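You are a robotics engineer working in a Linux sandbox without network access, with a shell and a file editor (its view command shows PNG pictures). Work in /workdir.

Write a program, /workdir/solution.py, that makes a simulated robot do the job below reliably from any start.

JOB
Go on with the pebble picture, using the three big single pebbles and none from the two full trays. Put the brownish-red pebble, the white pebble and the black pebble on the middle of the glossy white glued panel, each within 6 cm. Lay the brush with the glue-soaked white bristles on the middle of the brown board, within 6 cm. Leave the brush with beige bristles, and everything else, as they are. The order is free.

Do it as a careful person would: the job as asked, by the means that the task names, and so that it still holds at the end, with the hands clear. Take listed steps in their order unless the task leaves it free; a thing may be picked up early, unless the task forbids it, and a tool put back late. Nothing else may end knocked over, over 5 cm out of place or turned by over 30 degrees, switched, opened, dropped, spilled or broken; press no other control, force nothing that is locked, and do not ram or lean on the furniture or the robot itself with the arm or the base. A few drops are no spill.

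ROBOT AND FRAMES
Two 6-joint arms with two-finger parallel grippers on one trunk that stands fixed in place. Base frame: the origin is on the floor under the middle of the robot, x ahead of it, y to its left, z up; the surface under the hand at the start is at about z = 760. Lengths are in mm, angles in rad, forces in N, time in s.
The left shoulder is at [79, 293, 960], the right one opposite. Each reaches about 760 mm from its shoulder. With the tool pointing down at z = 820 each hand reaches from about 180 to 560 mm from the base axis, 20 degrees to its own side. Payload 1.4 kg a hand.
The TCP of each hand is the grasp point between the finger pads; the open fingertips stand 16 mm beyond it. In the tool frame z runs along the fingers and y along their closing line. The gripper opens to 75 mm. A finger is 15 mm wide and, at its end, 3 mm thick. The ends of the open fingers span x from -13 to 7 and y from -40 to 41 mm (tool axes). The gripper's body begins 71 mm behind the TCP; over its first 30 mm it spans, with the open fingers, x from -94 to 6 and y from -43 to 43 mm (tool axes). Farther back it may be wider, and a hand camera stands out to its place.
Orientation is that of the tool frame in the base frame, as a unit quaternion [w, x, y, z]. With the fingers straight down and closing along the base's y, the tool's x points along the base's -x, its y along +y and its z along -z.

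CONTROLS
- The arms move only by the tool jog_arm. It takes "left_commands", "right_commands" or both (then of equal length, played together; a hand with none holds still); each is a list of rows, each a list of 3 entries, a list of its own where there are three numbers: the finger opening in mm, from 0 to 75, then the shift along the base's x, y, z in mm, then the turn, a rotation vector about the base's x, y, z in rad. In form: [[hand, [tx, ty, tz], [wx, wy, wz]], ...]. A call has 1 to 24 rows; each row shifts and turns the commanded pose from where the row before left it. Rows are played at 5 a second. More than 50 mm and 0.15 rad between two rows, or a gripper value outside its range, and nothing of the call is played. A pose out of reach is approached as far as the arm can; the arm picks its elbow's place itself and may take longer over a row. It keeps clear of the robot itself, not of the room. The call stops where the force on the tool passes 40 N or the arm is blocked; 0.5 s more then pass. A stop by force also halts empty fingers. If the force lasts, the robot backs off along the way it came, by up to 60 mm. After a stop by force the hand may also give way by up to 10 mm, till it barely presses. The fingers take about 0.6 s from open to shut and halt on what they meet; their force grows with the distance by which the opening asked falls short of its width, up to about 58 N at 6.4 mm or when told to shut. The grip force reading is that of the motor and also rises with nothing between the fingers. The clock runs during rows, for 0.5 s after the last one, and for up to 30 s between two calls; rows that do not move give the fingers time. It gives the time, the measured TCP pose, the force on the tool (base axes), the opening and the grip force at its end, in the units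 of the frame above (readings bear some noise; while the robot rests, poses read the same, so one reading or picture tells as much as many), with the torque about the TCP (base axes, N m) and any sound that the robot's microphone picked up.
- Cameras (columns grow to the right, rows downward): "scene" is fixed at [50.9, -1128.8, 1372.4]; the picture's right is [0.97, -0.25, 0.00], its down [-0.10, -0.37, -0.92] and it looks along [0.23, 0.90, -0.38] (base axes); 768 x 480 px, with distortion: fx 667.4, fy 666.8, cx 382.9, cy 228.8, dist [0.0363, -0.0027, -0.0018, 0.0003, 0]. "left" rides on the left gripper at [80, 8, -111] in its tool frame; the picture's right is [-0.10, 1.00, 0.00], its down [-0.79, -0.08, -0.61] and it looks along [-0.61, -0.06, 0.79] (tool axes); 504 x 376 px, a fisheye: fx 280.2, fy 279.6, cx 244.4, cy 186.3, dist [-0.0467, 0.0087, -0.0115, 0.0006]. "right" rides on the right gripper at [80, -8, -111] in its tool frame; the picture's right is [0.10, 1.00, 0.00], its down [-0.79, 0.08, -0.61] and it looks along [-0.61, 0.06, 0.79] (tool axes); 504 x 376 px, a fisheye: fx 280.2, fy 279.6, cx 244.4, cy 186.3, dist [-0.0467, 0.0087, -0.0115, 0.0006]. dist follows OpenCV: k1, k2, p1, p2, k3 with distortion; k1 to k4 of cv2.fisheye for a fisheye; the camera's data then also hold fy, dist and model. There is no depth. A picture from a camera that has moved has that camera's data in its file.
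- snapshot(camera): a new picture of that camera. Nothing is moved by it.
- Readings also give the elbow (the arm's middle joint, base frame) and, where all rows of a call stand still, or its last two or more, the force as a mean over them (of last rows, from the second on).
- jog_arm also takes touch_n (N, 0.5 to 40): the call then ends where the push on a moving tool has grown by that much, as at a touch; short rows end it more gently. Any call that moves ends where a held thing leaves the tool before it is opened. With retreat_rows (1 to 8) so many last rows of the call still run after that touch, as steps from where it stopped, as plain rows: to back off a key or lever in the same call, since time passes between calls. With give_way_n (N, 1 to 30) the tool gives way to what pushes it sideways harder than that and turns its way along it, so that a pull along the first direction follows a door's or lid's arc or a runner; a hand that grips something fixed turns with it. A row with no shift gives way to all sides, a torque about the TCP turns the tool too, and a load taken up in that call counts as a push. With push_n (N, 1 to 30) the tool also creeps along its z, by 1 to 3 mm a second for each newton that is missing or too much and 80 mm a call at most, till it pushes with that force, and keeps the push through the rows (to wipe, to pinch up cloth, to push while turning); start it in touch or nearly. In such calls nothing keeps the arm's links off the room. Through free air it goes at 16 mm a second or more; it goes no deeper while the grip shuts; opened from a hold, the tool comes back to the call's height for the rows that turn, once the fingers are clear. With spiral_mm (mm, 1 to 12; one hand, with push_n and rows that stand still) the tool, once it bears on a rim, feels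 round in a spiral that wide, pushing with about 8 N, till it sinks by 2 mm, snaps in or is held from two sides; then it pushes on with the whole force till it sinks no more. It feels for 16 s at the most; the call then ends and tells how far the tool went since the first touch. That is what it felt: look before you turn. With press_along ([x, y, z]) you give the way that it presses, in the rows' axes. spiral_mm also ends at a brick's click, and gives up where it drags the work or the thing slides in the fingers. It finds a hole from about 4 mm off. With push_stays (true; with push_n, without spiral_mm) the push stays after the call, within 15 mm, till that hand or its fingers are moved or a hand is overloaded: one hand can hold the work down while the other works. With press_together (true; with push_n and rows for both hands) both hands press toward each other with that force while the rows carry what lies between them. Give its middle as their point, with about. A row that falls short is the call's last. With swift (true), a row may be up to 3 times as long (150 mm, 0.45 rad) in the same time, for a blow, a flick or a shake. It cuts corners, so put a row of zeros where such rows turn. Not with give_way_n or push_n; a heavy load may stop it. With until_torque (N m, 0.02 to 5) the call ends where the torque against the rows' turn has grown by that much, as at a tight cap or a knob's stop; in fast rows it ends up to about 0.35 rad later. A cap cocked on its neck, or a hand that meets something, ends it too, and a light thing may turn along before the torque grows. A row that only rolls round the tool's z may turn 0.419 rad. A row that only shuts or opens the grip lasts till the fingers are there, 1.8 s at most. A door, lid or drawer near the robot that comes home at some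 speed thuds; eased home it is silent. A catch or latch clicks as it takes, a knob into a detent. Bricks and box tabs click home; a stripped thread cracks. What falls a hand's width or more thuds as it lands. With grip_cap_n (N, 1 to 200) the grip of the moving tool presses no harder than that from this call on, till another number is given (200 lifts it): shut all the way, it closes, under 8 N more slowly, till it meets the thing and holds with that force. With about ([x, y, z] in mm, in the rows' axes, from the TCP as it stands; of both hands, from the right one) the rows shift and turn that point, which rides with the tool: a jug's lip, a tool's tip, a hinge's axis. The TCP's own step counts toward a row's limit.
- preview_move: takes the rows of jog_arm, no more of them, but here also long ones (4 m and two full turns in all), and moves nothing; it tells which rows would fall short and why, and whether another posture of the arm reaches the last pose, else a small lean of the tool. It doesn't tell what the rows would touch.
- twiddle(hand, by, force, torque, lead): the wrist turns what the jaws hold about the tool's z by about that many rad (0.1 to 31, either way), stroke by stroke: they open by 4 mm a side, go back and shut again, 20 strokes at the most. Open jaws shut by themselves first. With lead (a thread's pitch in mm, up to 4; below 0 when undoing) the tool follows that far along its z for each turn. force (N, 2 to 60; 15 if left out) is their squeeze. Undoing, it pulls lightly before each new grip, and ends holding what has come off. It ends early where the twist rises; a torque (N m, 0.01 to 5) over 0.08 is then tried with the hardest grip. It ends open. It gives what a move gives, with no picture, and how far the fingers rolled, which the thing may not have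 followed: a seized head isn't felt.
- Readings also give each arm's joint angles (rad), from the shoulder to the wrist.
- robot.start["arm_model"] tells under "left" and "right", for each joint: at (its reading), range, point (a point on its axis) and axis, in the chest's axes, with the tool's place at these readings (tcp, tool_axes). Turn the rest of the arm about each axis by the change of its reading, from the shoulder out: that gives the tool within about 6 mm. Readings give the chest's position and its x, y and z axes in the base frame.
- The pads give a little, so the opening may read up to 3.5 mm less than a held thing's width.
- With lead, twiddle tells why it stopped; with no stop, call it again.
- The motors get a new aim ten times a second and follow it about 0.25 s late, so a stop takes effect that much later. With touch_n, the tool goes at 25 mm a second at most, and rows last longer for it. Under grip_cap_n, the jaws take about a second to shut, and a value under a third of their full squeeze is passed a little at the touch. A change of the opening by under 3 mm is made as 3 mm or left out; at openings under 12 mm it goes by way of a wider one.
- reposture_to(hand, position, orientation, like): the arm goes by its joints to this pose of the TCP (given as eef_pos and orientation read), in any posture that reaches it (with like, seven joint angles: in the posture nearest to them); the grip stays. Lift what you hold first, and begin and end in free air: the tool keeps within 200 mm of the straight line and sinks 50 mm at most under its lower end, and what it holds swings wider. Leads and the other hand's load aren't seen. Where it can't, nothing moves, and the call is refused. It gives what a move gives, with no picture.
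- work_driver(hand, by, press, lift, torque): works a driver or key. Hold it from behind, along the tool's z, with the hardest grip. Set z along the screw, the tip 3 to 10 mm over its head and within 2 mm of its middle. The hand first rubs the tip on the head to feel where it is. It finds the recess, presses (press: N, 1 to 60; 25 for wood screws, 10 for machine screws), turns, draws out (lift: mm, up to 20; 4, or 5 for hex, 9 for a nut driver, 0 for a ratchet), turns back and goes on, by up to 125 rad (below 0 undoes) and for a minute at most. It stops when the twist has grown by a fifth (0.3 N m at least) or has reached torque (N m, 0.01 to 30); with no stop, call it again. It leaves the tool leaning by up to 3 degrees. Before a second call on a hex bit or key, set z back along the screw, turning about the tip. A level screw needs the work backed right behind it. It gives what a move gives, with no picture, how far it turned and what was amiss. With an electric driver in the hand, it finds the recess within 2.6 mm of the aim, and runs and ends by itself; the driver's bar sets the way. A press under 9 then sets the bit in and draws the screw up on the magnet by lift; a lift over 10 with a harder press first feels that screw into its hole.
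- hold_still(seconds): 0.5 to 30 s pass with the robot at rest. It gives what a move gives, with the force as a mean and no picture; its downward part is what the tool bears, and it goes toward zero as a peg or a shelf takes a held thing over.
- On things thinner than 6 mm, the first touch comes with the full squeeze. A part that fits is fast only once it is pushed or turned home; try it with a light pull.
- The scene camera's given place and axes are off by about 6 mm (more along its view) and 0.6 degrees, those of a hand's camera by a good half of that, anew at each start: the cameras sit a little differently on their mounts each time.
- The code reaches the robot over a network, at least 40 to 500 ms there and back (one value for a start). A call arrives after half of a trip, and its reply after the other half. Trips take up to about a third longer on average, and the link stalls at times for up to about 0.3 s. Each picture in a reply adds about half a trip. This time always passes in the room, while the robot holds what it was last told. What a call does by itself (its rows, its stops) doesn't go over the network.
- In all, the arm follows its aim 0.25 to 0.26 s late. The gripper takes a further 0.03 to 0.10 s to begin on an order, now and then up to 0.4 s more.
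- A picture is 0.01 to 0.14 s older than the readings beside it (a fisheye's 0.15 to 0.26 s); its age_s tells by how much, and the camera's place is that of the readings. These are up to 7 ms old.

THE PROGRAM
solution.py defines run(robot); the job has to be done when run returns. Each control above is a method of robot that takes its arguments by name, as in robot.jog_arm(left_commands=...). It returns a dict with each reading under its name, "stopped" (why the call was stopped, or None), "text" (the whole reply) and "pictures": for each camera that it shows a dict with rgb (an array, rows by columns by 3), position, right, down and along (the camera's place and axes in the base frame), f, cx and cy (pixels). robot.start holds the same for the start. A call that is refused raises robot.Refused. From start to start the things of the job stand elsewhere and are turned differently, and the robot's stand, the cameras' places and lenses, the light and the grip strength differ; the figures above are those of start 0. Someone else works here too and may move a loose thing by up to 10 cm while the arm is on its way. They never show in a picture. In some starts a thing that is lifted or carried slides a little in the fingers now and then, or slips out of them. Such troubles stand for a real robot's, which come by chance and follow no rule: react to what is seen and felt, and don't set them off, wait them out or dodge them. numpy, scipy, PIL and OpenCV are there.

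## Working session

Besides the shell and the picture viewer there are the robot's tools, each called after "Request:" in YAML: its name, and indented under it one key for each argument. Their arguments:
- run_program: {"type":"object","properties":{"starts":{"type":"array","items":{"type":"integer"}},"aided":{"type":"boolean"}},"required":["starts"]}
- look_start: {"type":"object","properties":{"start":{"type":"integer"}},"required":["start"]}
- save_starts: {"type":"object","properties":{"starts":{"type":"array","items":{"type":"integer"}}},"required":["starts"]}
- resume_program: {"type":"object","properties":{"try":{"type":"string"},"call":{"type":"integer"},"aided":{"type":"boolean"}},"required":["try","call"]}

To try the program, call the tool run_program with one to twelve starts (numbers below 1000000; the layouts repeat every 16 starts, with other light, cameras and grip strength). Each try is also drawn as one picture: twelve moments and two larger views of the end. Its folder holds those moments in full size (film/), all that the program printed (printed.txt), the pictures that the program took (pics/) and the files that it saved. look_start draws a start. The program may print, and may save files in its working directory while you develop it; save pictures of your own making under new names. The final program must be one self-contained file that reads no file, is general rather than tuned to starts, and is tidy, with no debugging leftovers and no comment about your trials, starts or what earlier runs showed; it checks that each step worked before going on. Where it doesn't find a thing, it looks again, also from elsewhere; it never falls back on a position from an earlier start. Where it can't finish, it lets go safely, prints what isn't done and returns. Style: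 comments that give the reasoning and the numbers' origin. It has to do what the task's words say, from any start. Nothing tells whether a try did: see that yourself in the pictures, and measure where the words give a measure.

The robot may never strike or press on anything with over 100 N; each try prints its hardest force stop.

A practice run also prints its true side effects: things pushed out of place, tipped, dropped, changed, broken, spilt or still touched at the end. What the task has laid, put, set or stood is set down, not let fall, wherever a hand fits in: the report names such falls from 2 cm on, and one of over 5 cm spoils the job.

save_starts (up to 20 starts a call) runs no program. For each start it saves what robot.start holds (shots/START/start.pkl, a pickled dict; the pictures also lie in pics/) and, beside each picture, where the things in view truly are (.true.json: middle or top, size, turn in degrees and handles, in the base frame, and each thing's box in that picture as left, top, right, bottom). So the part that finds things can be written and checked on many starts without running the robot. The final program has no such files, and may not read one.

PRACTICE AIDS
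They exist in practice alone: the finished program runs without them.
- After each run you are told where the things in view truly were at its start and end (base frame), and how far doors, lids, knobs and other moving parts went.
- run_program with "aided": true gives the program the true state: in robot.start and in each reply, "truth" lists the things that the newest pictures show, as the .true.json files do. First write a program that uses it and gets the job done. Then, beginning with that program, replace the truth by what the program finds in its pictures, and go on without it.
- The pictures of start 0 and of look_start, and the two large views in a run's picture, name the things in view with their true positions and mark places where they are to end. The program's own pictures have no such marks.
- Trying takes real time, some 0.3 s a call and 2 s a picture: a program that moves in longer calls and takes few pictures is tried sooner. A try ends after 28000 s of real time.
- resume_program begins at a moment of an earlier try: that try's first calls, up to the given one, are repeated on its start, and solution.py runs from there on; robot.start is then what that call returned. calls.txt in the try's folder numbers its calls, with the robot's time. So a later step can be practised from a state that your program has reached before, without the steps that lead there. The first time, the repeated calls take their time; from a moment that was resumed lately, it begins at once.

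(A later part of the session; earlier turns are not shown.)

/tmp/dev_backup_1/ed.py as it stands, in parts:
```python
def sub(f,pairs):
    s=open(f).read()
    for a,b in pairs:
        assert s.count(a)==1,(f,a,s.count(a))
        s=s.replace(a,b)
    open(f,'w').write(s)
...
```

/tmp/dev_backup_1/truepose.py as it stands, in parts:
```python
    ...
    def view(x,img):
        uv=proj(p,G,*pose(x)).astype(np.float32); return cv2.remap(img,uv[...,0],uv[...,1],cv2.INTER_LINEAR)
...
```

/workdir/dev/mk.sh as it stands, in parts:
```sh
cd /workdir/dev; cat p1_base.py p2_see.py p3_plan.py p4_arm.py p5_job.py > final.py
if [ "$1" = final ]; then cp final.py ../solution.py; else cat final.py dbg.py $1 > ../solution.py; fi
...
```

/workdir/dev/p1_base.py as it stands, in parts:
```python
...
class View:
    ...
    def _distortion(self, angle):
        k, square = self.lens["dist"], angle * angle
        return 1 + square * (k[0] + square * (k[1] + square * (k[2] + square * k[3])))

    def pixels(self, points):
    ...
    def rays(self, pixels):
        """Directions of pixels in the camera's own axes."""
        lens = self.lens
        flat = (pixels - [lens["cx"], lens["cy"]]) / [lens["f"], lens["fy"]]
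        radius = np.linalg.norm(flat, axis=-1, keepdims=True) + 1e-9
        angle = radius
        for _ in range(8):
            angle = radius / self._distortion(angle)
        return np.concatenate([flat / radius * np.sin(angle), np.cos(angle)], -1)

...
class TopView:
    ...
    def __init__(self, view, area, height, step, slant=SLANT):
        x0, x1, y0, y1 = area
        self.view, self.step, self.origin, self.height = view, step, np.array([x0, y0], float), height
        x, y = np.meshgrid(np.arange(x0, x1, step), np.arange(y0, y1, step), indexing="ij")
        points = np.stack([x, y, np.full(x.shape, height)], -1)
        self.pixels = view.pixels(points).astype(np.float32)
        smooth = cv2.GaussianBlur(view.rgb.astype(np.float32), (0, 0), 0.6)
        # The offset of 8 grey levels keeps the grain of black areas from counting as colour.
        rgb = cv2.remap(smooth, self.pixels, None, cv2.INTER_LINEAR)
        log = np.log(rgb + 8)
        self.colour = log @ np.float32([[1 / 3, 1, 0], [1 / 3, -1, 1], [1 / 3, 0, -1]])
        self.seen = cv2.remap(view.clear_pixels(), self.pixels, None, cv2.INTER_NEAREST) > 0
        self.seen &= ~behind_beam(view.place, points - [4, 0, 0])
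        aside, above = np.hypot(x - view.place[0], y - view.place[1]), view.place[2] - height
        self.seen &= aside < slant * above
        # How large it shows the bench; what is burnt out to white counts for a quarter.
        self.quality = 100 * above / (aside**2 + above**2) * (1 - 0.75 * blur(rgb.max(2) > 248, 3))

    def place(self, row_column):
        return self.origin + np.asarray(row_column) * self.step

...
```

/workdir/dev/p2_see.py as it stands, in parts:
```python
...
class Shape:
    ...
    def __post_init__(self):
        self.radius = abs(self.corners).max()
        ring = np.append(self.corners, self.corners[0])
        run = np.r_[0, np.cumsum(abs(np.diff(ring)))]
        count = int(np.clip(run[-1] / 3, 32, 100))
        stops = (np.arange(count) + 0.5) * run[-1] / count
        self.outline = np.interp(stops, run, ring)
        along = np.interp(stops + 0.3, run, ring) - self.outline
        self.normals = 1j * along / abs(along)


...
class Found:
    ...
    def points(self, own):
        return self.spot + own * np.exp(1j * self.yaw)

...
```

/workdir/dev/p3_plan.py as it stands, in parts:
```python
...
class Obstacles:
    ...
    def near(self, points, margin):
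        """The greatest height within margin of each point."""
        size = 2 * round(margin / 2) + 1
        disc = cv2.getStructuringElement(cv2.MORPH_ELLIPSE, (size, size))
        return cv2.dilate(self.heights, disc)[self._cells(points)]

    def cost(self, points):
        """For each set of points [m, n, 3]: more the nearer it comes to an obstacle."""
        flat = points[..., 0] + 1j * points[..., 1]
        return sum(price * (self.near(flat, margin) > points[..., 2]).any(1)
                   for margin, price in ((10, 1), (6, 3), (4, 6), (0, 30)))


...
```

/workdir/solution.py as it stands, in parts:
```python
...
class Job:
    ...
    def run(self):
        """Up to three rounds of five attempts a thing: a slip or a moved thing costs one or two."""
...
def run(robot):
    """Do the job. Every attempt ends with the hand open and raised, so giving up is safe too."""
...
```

```bash
cd /workdir/dev; export OMP_NUM_THREADS=1; cp -r /workdir/dev /tmp/dev_backup_3
python - <<'P'
from ed import *
sub('p1_base.py',[("""        k, square = self.lens["dist"], angle * angle
        return 1 + square * (k[0] + square * (k[1] + square * (k[2] + square * k[3])))
""","""        k, squared = self.lens["dist"], angle * angle
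        return 1 + squared * (k[0] + squared * (k[1] + squared * (k[2] + squared * k[3])))
"""),
("""        flat = (pixels - [lens["cx"], lens["cy"]]) / [lens["f"], lens["fy"]]
        radius = np.linalg.norm(flat, axis=-1, keepdims=True) + 1e-9
""","""        offset = (pixels - [lens["cx"], lens["cy"]]) / [lens["f"], lens["fy"]]
        radius = np.linalg.norm(offset, axis=-1, keepdims=True) + 1e-9
"""),
("np.concatenate([flat / radius","np.concatenate([offset / radius"),
("""        aside, above = np.hypot(x - view.place[0], y - view.place[1]), view.place[2] - height
        self.seen &= aside < slant * above
""","""        aside, fall = np.hypot(x - view.place[0], y - view.place[1]), view.place[2] - height
        self.seen &= aside < slant * fall
"""),
("100 * above / (aside**2 + above**2)","100 * fall / (aside**2 + fall**2)")])
sub('p2_see.py',[("""        run = np.r_[0, np.cumsum(abs(np.diff(ring)))]
        count = int(np.clip(run[-1] / 3, 32, 100))
        stops = (np.arange(count) + 0.5) * run[-1] / count
        self.outline = np.interp(stops, run, ring)
        along = np.interp(stops + 0.3, run, ring) - self.outline
""","""        arc = np.r_[0, np.cumsum(abs(np.diff(ring)))]
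        count = int(np.clip(arc[-1] / 3, 32, 100))
        stops = (np.arange(count) + 0.5) * arc[-1] / count
        self.outline = np.interp(stops, arc, ring)
        along = np.interp(stops + 0.3, arc, ring) - self.outline
""")])
sub('p3_plan.py',[("""        flat = points[..., 0] + 1j * points[..., 1]
        return sum(price * (self.near(flat, margin)""","""        spots = points[..., 0] + 1j * points[..., 1]
        return sum(price * (self.near(spots, margin)""")])
P
bash mk.sh final; awk 'length>118' ../solution.py; python -m pyflakes ../solution.py 2>&1 | head; grep -n -i -E "print|open\(|pickle|trial|start [0-9]|debug|earlier run" ../solution.py; python - <<'P'
import ast,re
s=open('/workdir/solution.py').read(); t=ast.parse(s)
names=[n.name for n in ast.walk(t) if isinstance(n,(ast.FunctionDef,ast.ClassDef))]+[x.id for n in t.body if isinstance(n,ast.Assign) for g in n.targets for x in ast.walk(g) if isinstance(x,ast.Name)]
print([n for n in names if len(re.findall(r'\b'+n+r'\b',s))<2])
P
md5sum ../solution.py; cp ../solution.py /tmp/final_v2.py
```

```text
1331 final.py
python3.13: No module named pyflakes
1331:            print(f"Not done: the {shape.name} was not seen on the middle of the {goal.name}.")
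['__post_init__']
8e9a074343d46896326ce5cd54f2dfcb  ../solution.py
```

Request:
run_program:
  starts: [2000,2001,2002,2003,2004,2005,2006,2007]

```text
start 2000: the program ran to its end; ended at 371 s after 299 calls; force stops 0; side effects: none; picture: runs/030_start2000/film.png
truly, at the start (base frame, mm): large veined round pebble middle [320.0, -117.0, 768.0], turned -68.0 degrees; glued panel top [521.0, -152.0, 768.0], turned 137.0 degrees; large chipped pebble middle [227.0, 85.0, 767.0], turned -111.0 degrees; large veined round pebble middle [240.0, -167.0, 766.0], turned 148.0 degrees; glue brush middle [299.0, 225.0, 764.0], turned 142.0 degrees; brown board top [488.0, 144.0, 768.0], turned 8.0 degrees; painted board middle [489.0, 139.0, 764.0], turned 8.0 degrees; glued panel middle [523.0, -154.0, 764.0], turned 137.0 degrees; paper sheet middle [550.0, -100.0, 760.0], its own corners [[402.0, 5.0, 760.0], [401.0, -205.0, 761.0], [698.0, -205.0, 761.0], [699.0, 5.0, 760.0]], 100% lying open; paint brush middle [385.0, 399.0, 764.0], turned 88.0 degrees; bare panel middle [515.0, 350.0, 764.0], turned -88.0 degrees; chipped pebble middle [406.0, -390.0, 768.0], turned 111.0 degrees; large angular pebble middle [429.0, -391.0, 771.0], turned -136.0 degrees; round pebble middle [400.0, -406.0, 769.0], turned -29.0 degrees; angular pebble middle [446.0, -400.0, 768.0], turned 112.0 degrees; speckled chipped pebble middle [463.0, -393.0, 768.0], turned 171.0 degrees
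truly, at the end (base frame, mm): large veined round pebble middle [533.0, -123.0, 777.0], turned -177.0 degrees; glued panel top [521.0, -152.0, 768.0], turned 137.0 degrees; large chipped pebble middle [544.0, -172.0, 776.0], turned -105.0 degrees; large veined round pebble middle [499.0, -160.0, 774.0], turned -178.0 degrees; glue brush middle [493.0, 142.0, 772.0], turned 145.0 degrees; brown board top [488.0, 144.0, 768.0], turned 8.0 degrees; veined round pebble middle [391.0, -390.0, 767.0], turned 66.0 degrees; paint brush middle [385.0, 399.0, 764.0], turned 88.0 degrees; round pebble middle [400.0, -406.0, 769.0], turned -29.0 degrees; speckled round pebble middle [399.0, -423.0, 767.0], turned -142.0 degrees; chipped pebble middle [406.0, -390.0, 768.0], turned 111.0 degrees; small veined round pebble middle [399.0, -437.0, 767.0], turned -80.0 degrees; speckled round pebble middle [400.0, -455.0, 767.0], turned 147.0 degrees; round pebble middle [395.0, -474.0, 770.0], turned 125.0 degrees; speckled long pebble middle [412.0, -429.0, 766.0], turned 34.0 degrees; veined angular pebble middle [418.0, -414.0, 767.0], turned 40.0 degrees

start 2001: the program ran to its end; ended at 396 s after 284 calls; force stops 0; side effects: none; picture: runs/030_start2001/film.png
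truly, at the start (base frame, mm): large veined round pebble middle [360.0, -96.0, 768.0], turned -125.0 degrees; glued panel top [571.0, -136.0, 768.0], turned -28.0 degrees; large chipped pebble middle [341.0, 18.0, 767.0], turned 102.0 degrees; large veined round pebble middle [244.0, -175.0, 766.0], turned -154.0 degrees; glue brush middle [295.0, 247.0, 764.0], turned 87.0 degrees; brown board top [536.0, 138.0, 768.0], turned -103.0 degrees; paper sheet middle [550.0, -100.0, 760.0], its own corners [[402.0, 5.0, 760.0], [401.0, -205.0, 761.0], [698.0, -205.0, 761.0], [699.0, 5.0, 760.0]], 100% lying open; glued panel middle [568.0, -135.0, 764.0], turned -28.0 degrees; veined round pebble middle [391.0, -390.0, 767.0], turned 66.0 degrees; painted board middle [531.0, 139.0, 764.0], turned -103.0 degrees; chipped pebble middle [406.0, -390.0, 768.0], turned 111.0 degrees; large angular pebble middle [429.0, -391.0, 771.0], turned -136.0 degrees; round pebble middle [400.0, -406.0, 769.0], turned -29.0 degrees; speckled chipped pebble middle [463.0, -393.0, 768.0], turned 171.0 degrees; angular pebble middle [446.0, -400.0, 768.0], turned 112.0 degrees; long pebble middle [480.0, -388.0, 767.0], turned 101.0 degrees
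truly, at the end (base frame, mm): large veined round pebble middle [574.0, -107.0, 777.0], turned -167.0 degrees; glued panel top [571.0, -136.0, 768.0], turned -28.0 degrees; large chipped pebble middle [594.0, -149.0, 776.0], turned 45.0 degrees; large veined round pebble middle [543.0, -140.0, 774.0], turned -161.0 degrees; glue brush middle [534.0, 139.0, 772.0], turned -121.0 degrees; brown board top [536.0, 138.0, 768.0], turned -103.0 degrees; paint brush middle [385.0, 399.0, 764.0], turned 88.0 degrees; veined round pebble middle [391.0, -390.0, 767.0], turned 66.0 degrees; round pebble middle [400.0, -406.0, 769.0], turned -29.0 degrees; speckled round pebble middle [399.0, -423.0, 767.0], turned -142.0 degrees; chipped pebble middle [406.0, -390.0, 768.0], turned 111.0 degrees; small veined round pebble middle [399.0, -437.0, 767.0], turned -80.0 degrees; speckled round pebble middle [400.0, -455.0, 767.0], turned 147.0 degrees; round pebble middle [395.0, -474.0, 770.0], turned 125.0 degrees; speckled long pebble middle [412.0, -429.0, 766.0], turned 34.0 degrees; veined angular pebble middle [418.0, -414.0, 767.0], turned 40.0 degrees

start 2002: the program ran to its end; ended at 520 s after 318 calls; force stops 0; side effects: none; picture: runs/030_start2002/film.png
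truly, at the start (base frame, mm): large veined round pebble middle [250.0, -9.0, 768.0], turned -140.0 degrees; glued panel top [482.0, -98.0, 768.0], turned 135.0 degrees; large chipped pebble middle [305.0, 12.0, 767.0], turned -134.0 degrees; large veined round pebble middle [182.0, -146.0, 766.0], turned 53.0 degrees; glue brush middle [241.0, 160.0, 764.0], turned -110.0 degrees; brown board top [559.0, 167.0, 768.0], turned -101.0 degrees; glued panel middle [484.0, -100.0, 764.0], turned 135.0 degrees; painted board middle [554.0, 168.0, 764.0], turned -101.0 degrees; paper sheet middle [550.0, -50.0, 760.0], its own corners [[402.0, 55.0, 760.0], [401.0, -155.0, 760.0], [698.0, -155.0, 761.0], [699.0, 55.0, 760.0]], 100% lying open; chipped pebble middle [406.0, -340.0, 768.0], turned 111.0 degrees; round pebble middle [400.0, -356.0, 769.0], turned -29.0 degrees; large angular pebble middle [429.0, -341.0, 771.0], turned -136.0 degrees; veined angular pebble middle [418.0, -364.0, 767.0], turned 40.0 degrees; speckled round pebble middle [399.0, -373.0, 767.0], turned -142.0 degrees; speckled chipped pebble middle [463.0, -343.0, 768.0], turned 171.0 degrees; angular pebble middle [437.0, -365.0, 769.0], turned -60.0 degrees
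truly, at the end (base frame, mm): large veined round pebble middle [487.0, -67.0, 777.0], turned -163.0 degrees; glued panel top [482.0, -98.0, 768.0], turned 135.0 degrees; large chipped pebble middle [511.0, -103.0, 779.0], turned 122.0 degrees; large veined round pebble middle [459.0, -112.0, 774.0], turned 75.0 degrees; glue brush middle [553.0, 163.0, 772.0], turned -16.0 degrees; brown board top [559.0, 167.0, 768.0], turned -101.0 degrees; small chipped pebble middle [390.0, -395.0, 766.0], turned -116.0 degrees; round pebble middle [395.0, -424.0, 770.0], turned 125.0 degrees; speckled round pebble middle [400.0, -405.0, 767.0], turned 147.0 degrees; small veined round pebble middle [399.0, -387.0, 767.0], turned -80.0 degrees; speckled round pebble middle [399.0, -373.0, 767.0], turned -142.0 degrees; speckled round pebble middle [397.0, -446.0, 768.0], turned -159.0 degrees; round pebble middle [400.0, -356.0, 769.0], turned -29.0 degrees; veined round pebble middle [391.0, -340.0, 767.0], turned 66.0 degrees; paint brush middle [385.0, 449.0, 764.0], turned 88.0 degrees; speckled round pebble middle [415.0, -394.0, 770.0], turned -163.0 degrees

start 2003: the program ran to its end; ended at 466 s after 324 calls; force stops 0; side effects: none; picture: runs/030_start2003/film.png
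truly, at the start (base frame, mm): large veined round pebble middle [313.0, -28.0, 768.0], turned -154.0 degrees; glued panel top [495.0, -122.0, 768.0], turned -36.0 degrees; large chipped pebble middle [356.0, 56.0, 767.0], turned -1.0 degrees; large veined round pebble middle [226.0, -119.0, 766.0], turned 99.0 degrees; glue brush middle [291.0, 308.0, 764.0], turned 93.0 degrees; brown board top [493.0, 148.0, 768.0], turned 96.0 degrees; painted board middle [498.0, 148.0, 764.0], turned 96.0 degrees; glued panel middle [493.0, -120.0, 764.0], turned -36.0 degrees; paint brush middle [385.0, 449.0, 764.0], turned 88.0 degrees; bare panel middle [515.0, 400.0, 764.0], turned -88.0 degrees; paper sheet middle [550.0, -50.0, 760.0], its own corners [[402.0, 55.0, 760.0], [401.0, -155.0, 760.0], [698.0, -155.0, 761.0], [699.0, 55.0, 760.0]], 100% lying open; small long pebble middle [400.0, -328.0, 766.0], turned -166.0 degrees; veined round pebble middle [391.0, -340.0, 767.0], turned 66.0 degrees; small veined angular pebble middle [415.0, -330.0, 767.0], turned 22.0 degrees; chipped pebble middle [406.0, -340.0, 768.0], turned 111.0 degrees; round pebble middle [400.0, -356.0, 769.0], turned -29.0 degrees
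truly, at the end (base frame, mm): large veined round pebble middle [499.0, -93.0, 777.0], turned -167.0 degrees; glued panel top [495.0, -122.0, 768.0], turned -36.0 degrees; large chipped pebble middle [513.0, -133.0, 776.0], turned 89.0 degrees; large veined round pebble middle [465.0, -131.0, 774.0], turned -164.0 degrees; glue brush middle [492.0, 156.0, 772.0], turned 86.0 degrees; brown board top [493.0, 148.0, 768.0], turned 96.0 degrees; small chipped pebble middle [390.0, -395.0, 766.0], turned -116.0 degrees; round pebble middle [395.0, -424.0, 770.0], turned 125.0 degrees; paint brush middle [385.0, 449.0, 764.0], turned 88.0 degrees; small veined round pebble middle [389.0, -364.0, 766.0], turned -67.0 degrees; speckled round pebble middle [400.0, -405.0, 767.0], turned 147.0 degrees; small veined round pebble middle [399.0, -387.0, 767.0], turned -80.0 degrees; speckled round pebble middle [399.0, -373.0, 767.0], turned -142.0 degrees; speckled round pebble middle [397.0, -446.0, 768.0], turned -159.0 degrees; round pebble middle [400.0, -356.0, 769.0], turned -29.0 degrees; small veined angular pebble middle [389.0, -461.0, 767.0], turned 70.0 degrees

start 2004: the program ran to its end; ended at 391 s after 291 calls; force stops 0; side effects: none; picture: runs/030_start2004/film.png
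truly, at the start (base frame, mm): large veined round pebble middle [281.0, -29.0, 768.0], turned 102.0 degrees; glued panel top [602.0, -125.0, 768.0], turned -95.0 degrees; large chipped pebble middle [372.0, -37.0, 767.0], turned 102.0 degrees; large veined round pebble middle [252.0, -158.0, 766.0], turned -155.0 degrees; glue brush middle [409.0, 162.0, 764.0], turned 57.0 degrees; brown board top [627.0, 127.0, 768.0], turned 114.0 degrees; small long pebble middle [450.0, -378.0, 766.0], turned -166.0 degrees; veined round pebble middle [441.0, -390.0, 767.0], turned 66.0 degrees; small veined angular pebble middle [465.0, -380.0, 767.0], turned 22.0 degrees; chipped pebble middle [456.0, -390.0, 768.0], turned 111.0 degrees; large angular pebble middle [479.0, -391.0, 771.0], turned -136.0 degrees; round pebble middle [450.0, -406.0, 769.0], turned -29.0 degrees; long pebble middle [502.0, -380.0, 767.0], turned 14.0 degrees; veined angular pebble middle [468.0, -414.0, 767.0], turned 40.0 degrees; long pebble middle [518.0, -379.0, 766.0], turned -156.0 degrees; speckled round pebble middle [449.0, -423.0, 767.0], turned -142.0 degrees
truly, at the end (base frame, mm): large veined round pebble middle [613.0, -98.0, 777.0], turned 5.0 degrees; glued panel top [602.0, -125.0, 768.0], turned -95.0 degrees; large chipped pebble middle [623.0, -145.0, 776.0], turned 56.0 degrees; large veined round pebble middle [580.0, -133.0, 774.0], turned -165.0 degrees; glue brush middle [621.0, 126.0, 772.0], turned -17.0 degrees; brown board top [627.0, 127.0, 768.0], turned 114.0 degrees; paint brush middle [435.0, 399.0, 764.0], turned 88.0 degrees; round pebble middle [450.0, -406.0, 769.0], turned -29.0 degrees; small chipped pebble middle [440.0, -445.0, 766.0], turned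 -116.0 degrees; speckled round pebble middle [449.0, -423.0, 767.0], turned -142.0 degrees; small long pebble middle [450.0, -378.0, 766.0], turned -166.0 degrees; chipped pebble middle [456.0, -390.0, 768.0], turned 111.0 degrees; speckled round pebble middle [450.0, -455.0, 767.0], turned 147.0 degrees; round pebble middle [445.0, -474.0, 770.0], turned 125.0 degrees; speckled long pebble middle [462.0, -429.0, 766.0], turned 34.0 degrees; small veined angular pebble middle [465.0, -380.0, 767.0], turned 22.0 degrees

start 2005: the program ran to its end; ended at 408 s after 287 calls; force stops 0; side effects: none; picture: runs/030_start2005/film.png
truly, at the start (base frame, mm): large veined round pebble middle [356.0, 7.0, 768.0], turned 126.0 degrees; glued panel top [555.0, -51.0, 768.0], turned 162.0 degrees; large chipped pebble middle [256.0, 72.0, 767.0], turned -47.0 degrees; large veined round pebble middle [391.0, -227.0, 766.0], turned 177.0 degrees; glue brush middle [278.0, 209.0, 764.0], turned 5.0 degrees; brown board top [537.0, 237.0, 768.0], turned 168.0 degrees; veined round pebble middle [441.0, -290.0, 767.0], turned 66.0 degrees; small veined angular pebble middle [465.0, -280.0, 767.0], turned 22.0 degrees; chipped pebble middle [456.0, -290.0, 768.0], turned 111.0 degrees; round pebble middle [450.0, -306.0, 769.0], turned -29.0 degrees; large angular pebble middle [479.0, -291.0, 771.0], turned -136.0 degrees; small veined round pebble middle [440.0, -314.0, 766.0], turned -67.0 degrees; long pebble middle [502.0, -280.0, 767.0], turned 14.0 degrees; speckled round pebble middle [450.0, -323.0, 767.0], turned -142.0 degrees; veined angular pebble middle [469.0, -314.0, 767.0], turned 40.0 degrees; angular pebble middle [497.0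, -300.0, 768.0], turned 112.0 degrees
truly, at the end (base frame, mm): large veined round pebble middle [550.0, -11.0, 777.0], turned 27.0 degrees; glued panel top [555.0, -51.0, 768.0], turned 162.0 degrees; large chipped pebble middle [585.0, -68.0, 776.0], turned 8.0 degrees; large veined round pebble middle [528.0, -66.0, 774.0], turned -151.0 degrees; glue brush middle [539.0, 239.0, 772.0], turned -97.0 degrees; brown board top [537.0, 237.0, 768.0], turned 168.0 degrees; small veined angular pebble middle [439.0, -411.0, 767.0], turned 70.0 degrees; large long pebble middle [442.0, -431.0, 768.0], turned 97.0 degrees; round pebble middle [445.0, -374.0, 770.0], turned 125.0 degrees; speckled round pebble middle [447.0, -396.0, 768.0], turned -159.0 degrees; small chipped pebble middle [440.0, -345.0, 766.0], turned -116.0 degrees; large long pebble middle [445.0, -458.0, 768.0], turned -49.0 degrees; speckled round pebble middle [450.0, -355.0, 767.0], turned 147.0 degrees; large angular pebble middle [457.0, -417.0, 770.0], turned 99.0 degrees; small veined round pebble middle [449.0, -337.0, 767.0], turned -80.0 degrees; round pebble middle [456.0, -449.0, 767.0], turned -37.0 degrees

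start 2006: the program ran to its end; ended at 434 s after 301 calls; force stops 0; side effects: none; picture: runs/030_start2006/film.png
truly, at the start (base frame, mm): large veined round pebble middle [285.0, -106.0, 768.0], turned 109.0 degrees; glued panel top [600.0, -87.0, 768.0], turned 39.0 degrees; large chipped pebble middle [229.0, 115.0, 767.0], turned -175.0 degrees; large veined round pebble middle [263.0, -201.0, 766.0], turned -154.0 degrees; glue brush middle [278.0, 260.0, 764.0], turned 159.0 degrees; brown board top [606.0, 191.0, 768.0], turned -75.0 degrees; small long pebble middle [400.0, -328.0, 766.0], turned -166.0 degrees; veined round pebble middle [391.0, -340.0, 767.0], turned 66.0 degrees; small veined angular pebble middle [415.0, -330.0, 767.0], turned 22.0 degrees; chipped pebble middle [406.0, -340.0, 768.0], turned 111.0 degrees; large angular pebble middle [429.0, -341.0, 771.0], turned -136.0 degrees; round pebble middle [400.0, -356.0, 769.0], turned -29.0 degrees; long pebble middle [452.0, -330.0, 767.0], turned 14.0 degrees; small veined round pebble middle [389.0, -364.0, 766.0], turned -67.0 degrees; long pebble middle [468.0, -329.0, 766.0], turned -156.0 degrees; paper sheet middle [550.0, -50.0, 760.0], its own corners [[402.0, 55.0, 760.0], [401.0, -155.0, 761.0], [698.0, -155.0, 760.0], [699.0, 55.0, 760.0]], 100% lying open
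truly, at the end (base frame, mm): large veined round pebble middle [602.0, -60.0, 777.0], turned 12.0 degrees; glued panel top [600.0, -87.0, 768.0], turned 39.0 degrees; large chipped pebble middle [622.0, -105.0, 776.0], turned -150.0 degrees; large veined round pebble middle [570.0, -98.0, 774.0], turned -157.0 degrees; glue brush middle [593.0, 184.0, 772.0], turned 62.0 degrees; brown board top [606.0, 191.0, 768.0], turned -75.0 degrees; small chipped pebble middle [390.0, -395.0, 766.0], turned -116.0 degrees; round pebble middle [395.0, -424.0, 770.0], turned 125.0 degrees; small veined round pebble middle [389.0, -364.0, 766.0], turned -67.0 degrees; speckled round pebble middle [400.0, -405.0, 767.0], turned 147.0 degrees; small veined round pebble middle [399.0, -387.0, 767.0], turned -80.0 degrees; paint brush middle [385.0, 449.0, 764.0], turned 88.0 degrees; speckled round pebble middle [399.0, -373.0, 767.0], turned -142.0 degrees; round pebble middle [400.0, -356.0, 769.0], turned -29.0 degrees; speckled round pebble middle [397.0, -446.0, 768.0], turned -159.0 degrees; veined round pebble middle [391.0, -340.0, 767.0], turned 66.0 degrees

start 2007: the program ran to its end; ended at 401 s after 301 calls; force stops 0; side effects: none; picture: runs/030_start2007/film.png
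truly, at the start (base frame, mm): large veined round pebble middle [295.0, 3.0, 768.0], turned 138.0 degrees; glued panel top [562.0, -23.0, 768.0], turned -79.0 degrees; large chipped pebble middle [249.0, 117.0, 767.0], turned -59.0 degrees; large veined round pebble middle [273.0, -54.0, 766.0], turned 81.0 degrees; glue brush middle [323.0, 278.0, 764.0], turned -130.0 degrees; brown board top [547.0, 213.0, 768.0], turned -92.0 degrees; painted board middle [542.0, 213.0, 764.0], turned -92.0 degrees; paint brush middle [385.0, 499.0, 764.0], turned 88.0 degrees; bare panel middle [515.0, 450.0, 764.0], turned -88.0 degrees; small long pebble middle [400.0, -278.0, 766.0], turned -166.0 degrees; veined round pebble middle [391.0, -290.0, 767.0], turned 66.0 degrees; small veined angular pebble middle [415.0, -280.0, 767.0], turned 22.0 degrees; chipped pebble middle [406.0, -290.0, 768.0], turned 111.0 degrees; paper sheet middle [550.0, 0.0, 760.0], its own corners [[402.0, 105.0, 760.0], [402.0, -105.0, 761.0], [698.0, -105.0, 761.0], [698.0, 105.0, 760.0]], 100% lying open; round pebble middle [400.0, -306.0, 769.0], turned -29.0 degrees; large angular pebble middle [429.0, -291.0, 771.0], turned -136.0 degrees
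truly, at the end (base frame, mm): large veined round pebble middle [560.0, 9.0, 777.0], turned 27.0 degrees; glued panel top [562.0, -23.0, 768.0], turned -79.0 degrees; large chipped pebble middle [563.0, -63.0, 776.0], turned -26.0 degrees; large veined round pebble middle [537.0, -36.0, 774.0], turned 2.0 degrees; glue brush middle [547.0, 208.0, 772.0], turned 95.0 degrees; brown board top [547.0, 213.0, 768.0], turned -92.0 degrees; round pebble middle [395.0, -374.0, 770.0], turned 125.0 degrees; speckled round pebble middle [397.0, -396.0, 768.0], turned -159.0 degrees; large long pebble middle [392.0, -431.0, 768.0], turned 97.0 degrees; large angular pebble middle [408.0, -417.0, 770.0], turned 99.0 degrees; small chipped pebble middle [390.0, -345.0, 766.0], turned -116.0 degrees; speckled round pebble middle [400.0, -355.0, 767.0], turned 147.0 degrees; large long pebble middle [395.0, -458.0, 768.0], turned -49.0 degrees; long pebble middle [413.0, -382.0, 767.0], turned -131.0 degrees; small veined round pebble middle [399.0, -337.0, 767.0], turned -80.0 degrees; round pebble middle [418.0, -397.0, 768.0], turned -108.0 degrees
```

Request:
run_program:
  starts: [2008,2009,2010,2011,2012,2013,2014,2015]

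```text
start 2008: the program ran to its end; ended at 389 s after 325 calls; force stops 0; side effects: none; picture: runs/031_start2008/film.png
truly, at the start (base frame, mm): large veined round pebble middle [236.0, -129.0, 768.0], turned 102.0 degrees; glued panel top [569.0, -93.0, 768.0], turned 172.0 degrees; large chipped pebble middle [254.0, 51.0, 767.0], turned 132.0 degrees; large veined round pebble middle [262.0, -289.0, 766.0], turned 149.0 degrees; glue brush middle [327.0, 173.0, 764.0], turned -90.0 degrees; brown board top [523.0, 161.0, 768.0], turned 96.0 degrees; small long pebble middle [400.0, -328.0, 766.0], turned -166.0 degrees; veined round pebble middle [391.0, -340.0, 767.0], turned 66.0 degrees; small veined angular pebble middle [415.0, -330.0, 767.0], turned 22.0 degrees; chipped pebble middle [406.0, -340.0, 768.0], turned 111.0 degrees; round pebble middle [400.0, -356.0, 769.0], turned -29.0 degrees; large angular pebble middle [429.0, -341.0, 771.0], turned -136.0 degrees; small veined round pebble middle [389.0, -364.0, 766.0], turned -67.0 degrees; long pebble middle [452.0, -330.0, 767.0], turned 14.0 degrees; veined angular pebble middle [418.0, -364.0, 767.0], turned 40.0 degrees; speckled round pebble middle [399.0, -373.0, 767.0], turned -142.0 degrees
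truly, at the end (base frame, mm): large veined round pebble middle [566.0, -60.0, 777.0], turned 37.0 degrees; glued panel top [569.0, -93.0, 768.0], turned 172.0 degrees; large chipped pebble middle [598.0, -106.0, 776.0], turned 38.0 degrees; large veined round pebble middle [540.0, -104.0, 774.0], turned -158.0 degrees; glue brush middle [521.0, 158.0, 772.0], turned 29.0 degrees; brown board top [523.0, 161.0, 768.0], turned 96.0 degrees; small chipped pebble middle [390.0, -395.0, 766.0], turned -116.0 degrees; round pebble middle [395.0, -424.0, 770.0], turned 125.0 degrees; small veined round pebble middle [389.0, -364.0, 766.0], turned -67.0 degrees; paint brush middle [385.0, 449.0, 764.0], turned 88.0 degrees; small veined round pebble middle [399.0, -387.0, 767.0], turned -80.0 degrees; speckled round pebble middle [400.0, -405.0, 767.0], turned 147.0 degrees; speckled round pebble middle [399.0, -373.0, 767.0], turned -142.0 degrees; round pebble middle [400.0, -356.0, 769.0], turned -29.0 degrees; speckled round pebble middle [397.0, -446.0, 768.0], turned -159.0 degrees; veined round pebble middle [391.0, -340.0, 767.0], turned 66.0 degrees

start 2009: the program ran to its end; ended at 397 s after 297 calls; force stops 0; side effects: none; picture: runs/031_start2009/film.png
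truly, at the start (base frame, mm): large veined round pebble middle [370.0, -12.0, 768.0], turned 108.0 degrees; glued panel top [578.0, -97.0, 768.0], turned 99.0 degrees; large chipped pebble middle [291.0, 118.0, 767.0], turned -54.0 degrees; large veined round pebble middle [254.0, -46.0, 766.0], turned 157.0 degrees; glue brush middle [308.0, 199.0, 764.0], turned -155.0 degrees; brown board top [597.0, 131.0, 768.0], turned 11.0 degrees; veined round pebble middle [391.0, -290.0, 767.0], turned 66.0 degrees; chipped pebble middle [406.0, -290.0, 768.0], turned 111.0 degrees; large angular pebble middle [429.0, -291.0, 771.0], turned -136.0 degrees; round pebble middle [400.0, -306.0, 769.0], turned -29.0 degrees; veined angular pebble middle [419.0, -314.0, 767.0], turned 40.0 degrees; speckled round pebble middle [400.0, -323.0, 767.0], turned -142.0 degrees; angular pebble middle [447.0, -300.0, 768.0], turned 112.0 degrees; speckled chipped pebble middle [463.0, -293.0, 768.0], turned 171.0 degrees; angular pebble middle [437.0, -315.0, 769.0], turned -60.0 degrees; speckled long pebble middle [412.0, -329.0, 766.0], turned 34.0 degrees
truly, at the end (base frame, mm): large veined round pebble middle [580.0, -67.0, 777.0], turned 11.0 degrees; glued panel top [578.0, -97.0, 768.0], turned 99.0 degrees; large chipped pebble middle [594.0, -114.0, 776.0], turned -160.0 degrees; large veined round pebble middle [547.0, -104.0, 774.0], turned -159.0 degrees; glue brush middle [590.0, 121.0, 772.0], turned 58.0 degrees; brown board top [597.0, 131.0, 768.0], turned 11.0 degrees; round pebble middle [395.0, -374.0, 770.0], turned 125.0 degrees; speckled round pebble middle [397.0, -396.0, 768.0], turned -159.0 degrees; large long pebble middle [392.0, -431.0, 768.0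], turned 97.0 degrees; large angular pebble middle [407.0, -417.0, 770.0], turned 99.0 degrees; speckled round pebble middle [400.0, -355.0, 767.0], turned 147.0 degrees; large long pebble middle [395.0, -458.0, 768.0], turned -49.0 degrees; long pebble middle [413.0, -383.0, 767.0], turned -131.0 degrees; round pebble middle [406.0, -449.0, 767.0], turned -37.0 degrees; small veined round pebble middle [399.0, -337.0, 767.0], turned -80.0 degrees; round pebble middle [418.0, -397.0, 768.0], turned -108.0 degrees

start 2010: the program ran to its end; ended at 482 s after 331 calls; force stops 0; side effects: none; picture: runs/031_start2010/film.png
truly, at the start (base frame, mm): large veined round pebble middle [332.0, 17.0, 768.0], turned 5.0 degrees; glued panel top [611.0, -77.0, 768.0], turned 98.0 degrees; large chipped pebble middle [203.0, -15.0, 767.0], turned 130.0 degrees; large veined round pebble middle [356.0, -258.0, 766.0], turned 112.0 degrees; glue brush middle [284.0, 262.0, 764.0], turned -18.0 degrees; brown board top [619.0, 189.0, 768.0], turned 8.0 degrees; painted board middle [620.0, 184.0, 764.0], turned 8.0 degrees; bare panel middle [515.0, 400.0, 764.0], turned -88.0 degrees; paper sheet middle [550.0, -50.0, 760.0], its own corners [[402.0, 55.0, 760.0], [401.0, -155.0, 761.0], [698.0, -155.0, 760.0], [699.0, 55.0, 760.0]], 100% lying open; paint brush middle [385.0, 449.0, 764.0], turned 88.0 degrees; glued panel middle [611.0, -80.0, 764.0], turned 98.0 degrees; chipped pebble middle [406.0, -340.0, 768.0], turned 111.0 degrees; round pebble middle [400.0, -356.0, 769.0], turned -29.0 degrees; large angular pebble middle [429.0, -341.0, 771.0], turned -136.0 degrees; lid middle [680.0, 360.0, 806.0], turned -90.0 degrees; small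 veined round pebble middle [389.0, -364.0, 766.0], turned -67.0 degrees
truly, at the end (base frame, mm): large veined round pebble middle [613.0, -50.0, 777.0], turned 16.0 degrees; glued panel top [611.0, -77.0, 768.0], turned 98.0 degrees; large chipped pebble middle [637.0, -95.0, 776.0], turned -174.0 degrees; large veined round pebble middle [580.0, -91.0, 774.0], turned -157.0 degrees; glue brush middle [619.0, 190.0, 772.0], turned -119.0 degrees; brown board top [619.0, 189.0, 768.0], turned 8.0 degrees; round pebble middle [395.0, -424.0, 770.0], turned 125.0 degrees; speckled round pebble middle [400.0, -405.0, 767.0], turned 147.0 degrees; small veined round pebble middle [399.0, -387.0, 767.0], turned -80.0 degrees; speckled round pebble middle [399.0, -373.0, 767.0], turned -142.0 degrees; paint brush middle [385.0, 449.0, 764.0], turned 88.0 degrees; round pebble middle [400.0, -356.0, 769.0], turned -29.0 degrees; speckled round pebble middle [397.0, -446.0, 768.0], turned -159.0 degrees; speckled round pebble middle [415.0, -394.0, 770.0], turned -163.0 degrees; round pebble middle [415.0, -415.0, 768.0], turned -149.0 degrees; speckled long pebble middle [412.0, -379.0, 766.0], turned 34.0 degrees

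start 2011: the program ran to its end; ended at 502 s after 332 calls; force stops 0; side effects: none; picture: runs/031_start2011/film.png
truly, at the start (base frame, mm): large veined round pebble middle [314.0, -81.0, 768.0], turned -39.0 degrees; glued panel top [533.0, -57.0, 768.0], turned -96.0 degrees; large chipped pebble middle [257.0, 140.0, 767.0], turned -117.0 degrees; large veined round pebble middle [201.0, -250.0, 766.0], turned -164.0 degrees; glue brush middle [266.0, 241.0, 764.0], turned -33.0 degrees; brown board top [593.0, 180.0, 768.0], turned 177.0 degrees; glued panel middle [533.0, -54.0, 764.0], turned -96.0 degrees; paper sheet middle [550.0, -50.0, 760.0], its own corners [[402.0, 55.0, 760.0], [401.0, -155.0, 761.0], [698.0, -155.0, 761.0], [699.0, 55.0, 760.0]], 100% lying open; small veined angular pebble middle [415.0, -330.0, 767.0], turned 22.0 degrees; veined round pebble middle [391.0, -340.0, 767.0], turned 66.0 degrees; chipped pebble middle [406.0, -340.0, 768.0], turned 111.0 degrees; large angular pebble middle [429.0, -341.0, 771.0], turned -136.0 degrees; long pebble middle [452.0, -330.0, 767.0], turned 14.0 degrees; round pebble middle [400.0, -356.0, 769.0], turned -29.0 degrees; angular pebble middle [447.0, -350.0, 768.0], turned 112.0 degrees; speckled chipped pebble middle [463.0, -343.0, 768.0], turned 171.0 degrees
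truly, at the end (base frame, mm): large veined round pebble middle [531.0, -27.0, 777.0], turned 25.0 degrees; glued panel top [533.0, -57.0, 768.0], turned -96.0 degrees; large chipped pebble middle [556.0, -74.0, 776.0], turned -164.0 degrees; large veined round pebble middle [506.0, -71.0, 774.0], turned -153.0 degrees; glue brush middle [586.0, 182.0, 772.0], turned -13.0 degrees; brown board top [593.0, 180.0, 768.0], turned 177.0 degrees; round pebble middle [395.0, -424.0, 770.0], turned 125.0 degrees; small veined round pebble middle [399.0, -387.0, 767.0], turned -80.0 degrees; speckled round pebble middle [400.0, -405.0, 767.0], turned 147.0 degrees; speckled round pebble middle [399.0, -373.0, 767.0], turned -142.0 degrees; round pebble middle [400.0, -356.0, 769.0], turned -29.0 degrees; paint brush middle [385.0, 449.0, 764.0], turned 88.0 degrees; speckled round pebble middle [397.0, -446.0, 768.0], turned -159.0 degrees; veined round pebble middle [391.0, -340.0, 767.0], turned 66.0 degrees; speckled round pebble middle [415.0, -394.0, 770.0], turned -163.0 degrees; speckled long pebble middle [412.0, -379.0, 766.0], turned 34.0 degrees

start 2012: the program ran to its end; ended at 429 s after 291 calls; force stops 0; side effects: none; picture: runs/031_start2012/film.png
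truly, at the start (base frame, mm): large veined round pebble middle [295.0, -35.0, 768.0], turned 73.0 degrees; glued panel top [588.0, -95.0, 768.0], turned 85.0 degrees; large chipped pebble middle [355.0, 6.0, 767.0], turned -36.0 degrees; large veined round pebble middle [244.0, -197.0, 766.0], turned -168.0 degrees; glue brush middle [209.0, 230.0, 764.0], turned -83.0 degrees; brown board top [475.0, 168.0, 768.0], turned 7.0 degrees; painted board middle [476.0, 163.0, 764.0], turned 7.0 degrees; paper sheet middle [550.0, -50.0, 760.0], its own corners [[401.0, 55.0, 760.0], [402.0, -155.0, 761.0], [699.0, -155.0, 761.0], [698.0, 55.0, 760.0]], 100% lying open; chipped pebble middle [406.0, -340.0, 768.0], turned 111.0 degrees; glued panel middle [588.0, -98.0, 764.0], turned 85.0 degrees; large angular pebble middle [429.0, -341.0, 771.0], turned -136.0 degrees; round pebble middle [400.0, -356.0, 769.0], turned -29.0 degrees; angular pebble middle [447.0, -350.0, 768.0], turned 112.0 degrees; veined angular pebble middle [419.0, -364.0, 767.0], turned 40.0 degrees; speckled chipped pebble middle [463.0, -343.0, 768.0], turned 171.0 degrees; speckled round pebble middle [400.0, -373.0, 767.0], turned -142.0 degrees
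truly, at the end (base frame, mm): large veined round pebble middle [588.0, -66.0, 777.0], turned 17.0 degrees; glued panel top [588.0, -95.0, 768.0], turned 85.0 degrees; large chipped pebble middle [611.0, -115.0, 776.0], turned 22.0 degrees; large veined round pebble middle [555.0, -106.0, 774.0], turned -157.0 degrees; glue brush middle [469.0, 151.0, 772.0], turned 58.0 degrees; brown board top [475.0, 168.0, 768.0], turned 7.0 degrees; round pebble middle [395.0, -424.0, 770.0], turned 125.0 degrees; speckled round pebble middle [400.0, -405.0, 767.0], turned 147.0 degrees; small veined round pebble middle [399.0, -387.0, 767.0], turned -80.0 degrees; paint brush middle [385.0, 449.0, 764.0], turned 88.0 degrees; speckled round pebble middle [400.0, -373.0, 767.0], turned -142.0 degrees; speckled round pebble middle [397.0, -446.0, 768.0], turned -159.0 degrees; round pebble middle [400.0, -356.0, 769.0], turned -29.0 degrees; veined round pebble middle [391.0, -340.0, 767.0], turned 66.0 degrees; speckled round pebble middle [415.0, -394.0, 770.0], turned -163.0 degrees; round pebble middle [415.0, -415.0, 768.0], turned -149.0 degrees

start 2013: the program ran to its end; ended at 387 s after 300 calls; force stops 0; side effects: none; picture: runs/031_start2013/film.png
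truly, at the start (base frame, mm): large veined round pebble middle [260.0, 30.0, 768.0], turned -78.0 degrees; glued panel top [539.0, -84.0, 768.0], turned -93.0 degrees; large chipped pebble middle [348.0, -9.0, 767.0], turned -135.0 degrees; large veined round pebble middle [218.0, -88.0, 766.0], turned 63.0 degrees; glue brush middle [274.0, 295.0, 764.0], turned 134.0 degrees; brown board top [610.0, 212.0, 768.0], turned -104.0 degrees; glued panel middle [539.0, -81.0, 764.0], turned -93.0 degrees; veined round pebble middle [391.0, -290.0, 767.0], turned 66.0 degrees; chipped pebble middle [406.0, -290.0, 768.0], turned 111.0 degrees; paper sheet middle [550.0, 0.0, 760.0], its own corners [[402.0, 105.0, 760.0], [402.0, -105.0, 761.0], [699.0, -105.0, 761.0], [698.0, 105.0, 760.0]], 100% lying open; painted board middle [605.0, 213.0, 764.0], turned -104.0 degrees; large angular pebble middle [429.0, -291.0, 771.0], turned -136.0 degrees; long pebble middle [452.0, -280.0, 767.0], turned 14.0 degrees; round pebble middle [400.0, -306.0, 769.0], turned -29.0 degrees; small veined round pebble middle [390.0, -314.0, 766.0], turned -67.0 degrees; angular pebble middle [447.0, -300.0, 768.0], turned 112.0 degrees
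truly, at the end (base frame, mm): large veined round pebble middle [544.0, -51.0, 777.0], turned -170.0 degrees; glued panel top [539.0, -84.0, 768.0], turned -93.0 degrees; large chipped pebble middle [567.0, -100.0, 776.0], turned -161.0 degrees; large veined round pebble middle [515.0, -92.0, 774.0], turned 41.0 degrees; glue brush middle [606.0, 203.0, 772.0], turned 66.0 degrees; brown board top [610.0, 212.0, 768.0], turned -104.0 degrees; round pebble middle [395.0, -374.0, 770.0], turned 125.0 degrees; speckled round pebble middle [397.0, -396.0, 768.0], turned -159.0 degrees; large long pebble middle [392.0, -431.0, 768.0], turned 97.0 degrees; small chipped pebble middle [390.0, -345.0, 766.0], turned -116.0 degrees; large angular pebble middle [408.0, -417.0, 770.0], turned 99.0 degrees; speckled round pebble middle [400.0, -355.0, 767.0], turned 147.0 degrees; large long pebble middle [395.0, -458.0, 768.0], turned -49.0 degrees; long pebble middle [413.0, -382.0, 767.0], turned -131.0 degrees; small veined round pebble middle [399.0, -337.0, 767.0], turned -80.0 degrees; round pebble middle [418.0, -397.0, 768.0], turned -108.0 degrees

start 2014: the program ran to its end; ended at 411 s after 312 calls; force stops 0; side effects: none; picture: runs/031_start2014/film.png
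truly, at the start (base frame, mm): large veined round pebble middle [269.0, -47.0, 768.0], turned 44.0 degrees; glued panel top [487.0, -98.0, 768.0], turned -64.0 degrees; large chipped pebble middle [327.0, 91.0, 767.0], turned -117.0 degrees; large veined round pebble middle [273.0, -224.0, 766.0], turned -144.0 degrees; glue brush middle [226.0, 269.0, 764.0], turned -122.0 degrees; brown board top [505.0, 154.0, 768.0], turned -174.0 degrees; painted board middle [504.0, 159.0, 764.0], turned -174.0 degrees; paper sheet middle [550.0, -50.0, 760.0], its own corners [[402.0, 55.0, 760.0], [401.0, -155.0, 760.0], [698.0, -155.0, 761.0], [699.0, 55.0, 760.0]], 100% lying open; glued panel middle [486.0, -95.0, 764.0], turned -64.0 degrees; bare panel middle [515.0, 400.0, 764.0], turned -88.0 degrees; paint brush middle [385.0, 449.0, 764.0], turned 88.0 degrees; small long pebble middle [400.0, -328.0, 766.0], turned -166.0 degrees; veined round pebble middle [391.0, -340.0, 767.0], turned 66.0 degrees; small veined angular pebble middle [415.0, -330.0, 767.0], turned 22.0 degrees; chipped pebble middle [406.0, -340.0, 768.0], turned 111.0 degrees; round pebble middle [400.0, -356.0, 769.0], turned -29.0 degrees
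truly, at the end (base frame, mm): large veined round pebble middle [486.0, -67.0, 777.0], turned 23.0 degrees; glued panel top [487.0, -98.0, 768.0], turned -64.0 degrees; large chipped pebble middle [510.0, -107.0, 776.0], turned 157.0 degrees; large veined round pebble middle [461.0, -110.0, 774.0], turned -158.0 degrees; glue brush middle [514.0, 170.0, 772.0], turned -107.0 degrees; brown board top [505.0, 154.0, 768.0], turned -174.0 degrees; round pebble middle [395.0, -424.0, 770.0], turned 125.0 degrees; small veined round pebble middle [389.0, -364.0, 766.0], turned -67.0 degrees; speckled round pebble middle [400.0, -405.0, 767.0], turned 147.0 degrees; speckled round pebble middle [399.0, -373.0, 767.0], turned -142.0 degrees; speckled round pebble middle [397.0, -446.0, 768.0], turned -159.0 degrees; round pebble middle [400.0, -356.0, 769.0], turned -29.0 degrees; paint brush middle [385.0, 449.0, 764.0], turned 88.0 degrees; veined round pebble middle [391.0, -340.0, 767.0], turned 66.0 degrees; speckled round pebble middle [415.0, -394.0, 770.0], turned -163.0 degrees; round pebble middle [415.0, -415.0, 768.0], turned -149.0 degrees

start 2015: the program ran to its end; ended at 472 s after 367 calls; force stops 0; side effects: none; picture: runs/031_start2015/film.png
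truly, at the start (base frame, mm): large veined round pebble middle [395.0, -220.0, 768.0], turned 115.0 degrees; glued panel top [548.0, -125.0, 768.0], turned -13.0 degrees; large chipped pebble middle [375.0, 25.0, 767.0], turned 126.0 degrees; large veined round pebble middle [414.0, -284.0, 766.0], turned 53.0 degrees; glue brush middle [334.0, 189.0, 764.0], turned 40.0 degrees; brown board top [543.0, 112.0, 768.0], turned 73.0 degrees; painted board middle [548.0, 110.0, 764.0], turned 73.0 degrees; glued panel middle [545.0, -124.0, 764.0], turned -13.0 degrees; small long pebble middle [450.0, -378.0, 766.0], turned -166.0 degrees; veined round pebble middle [441.0, -390.0, 767.0], turned 66.0 degrees; small veined angular pebble middle [465.0, -380.0, 767.0], turned 22.0 degrees; chipped pebble middle [456.0, -390.0, 768.0], turned 111.0 degrees; round pebble middle [450.0, -406.0, 769.0], turned -29.0 degrees; large angular pebble middle [479.0, -391.0, 771.0], turned -136.0 degrees; paint brush middle [435.0, 399.0, 764.0], turned 88.0 degrees; long pebble middle [502.0, -380.0, 767.0], turned 14.0 degrees
truly, at the end (base frame, mm): large veined round pebble middle [554.0, -103.0, 777.0], turned -164.0 degrees; glued panel top [548.0, -125.0, 768.0], turned -13.0 degrees; large chipped pebble middle [571.0, -139.0, 776.0], turned 80.0 degrees; large veined round pebble middle [527.0, -135.0, 774.0], turned 17.0 degrees; glue brush middle [541.0, 114.0, 772.0], turned -21.0 degrees; brown board top [543.0, 112.0, 768.0], turned 73.0 degrees; paint brush middle [435.0, 399.0, 764.0], turned 88.0 degrees; veined round pebble middle [441.0, -390.0, 767.0], turned 66.0 degrees; round pebble middle [450.0, -406.0, 769.0], turned -29.0 degrees; speckled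 round pebble middle [449.0, -423.0, 767.0], turned -142.0 degrees; small long pebble middle [450.0, -378.0, 766.0], turned -166.0 degrees; chipped pebble middle [456.0, -390.0, 768.0], turned 111.0 degrees; speckled round pebble middle [450.0, -455.0, 767.0], turned 147.0 degrees; round pebble middle [445.0, -474.0, 770.0], turned 125.0 degrees; small veined angular pebble middle [465.0, -380.0, 767.0], turned 22.0 degrees; speckled round pebble middle [465.0, -444.0, 770.0], turned -163.0 degrees
```

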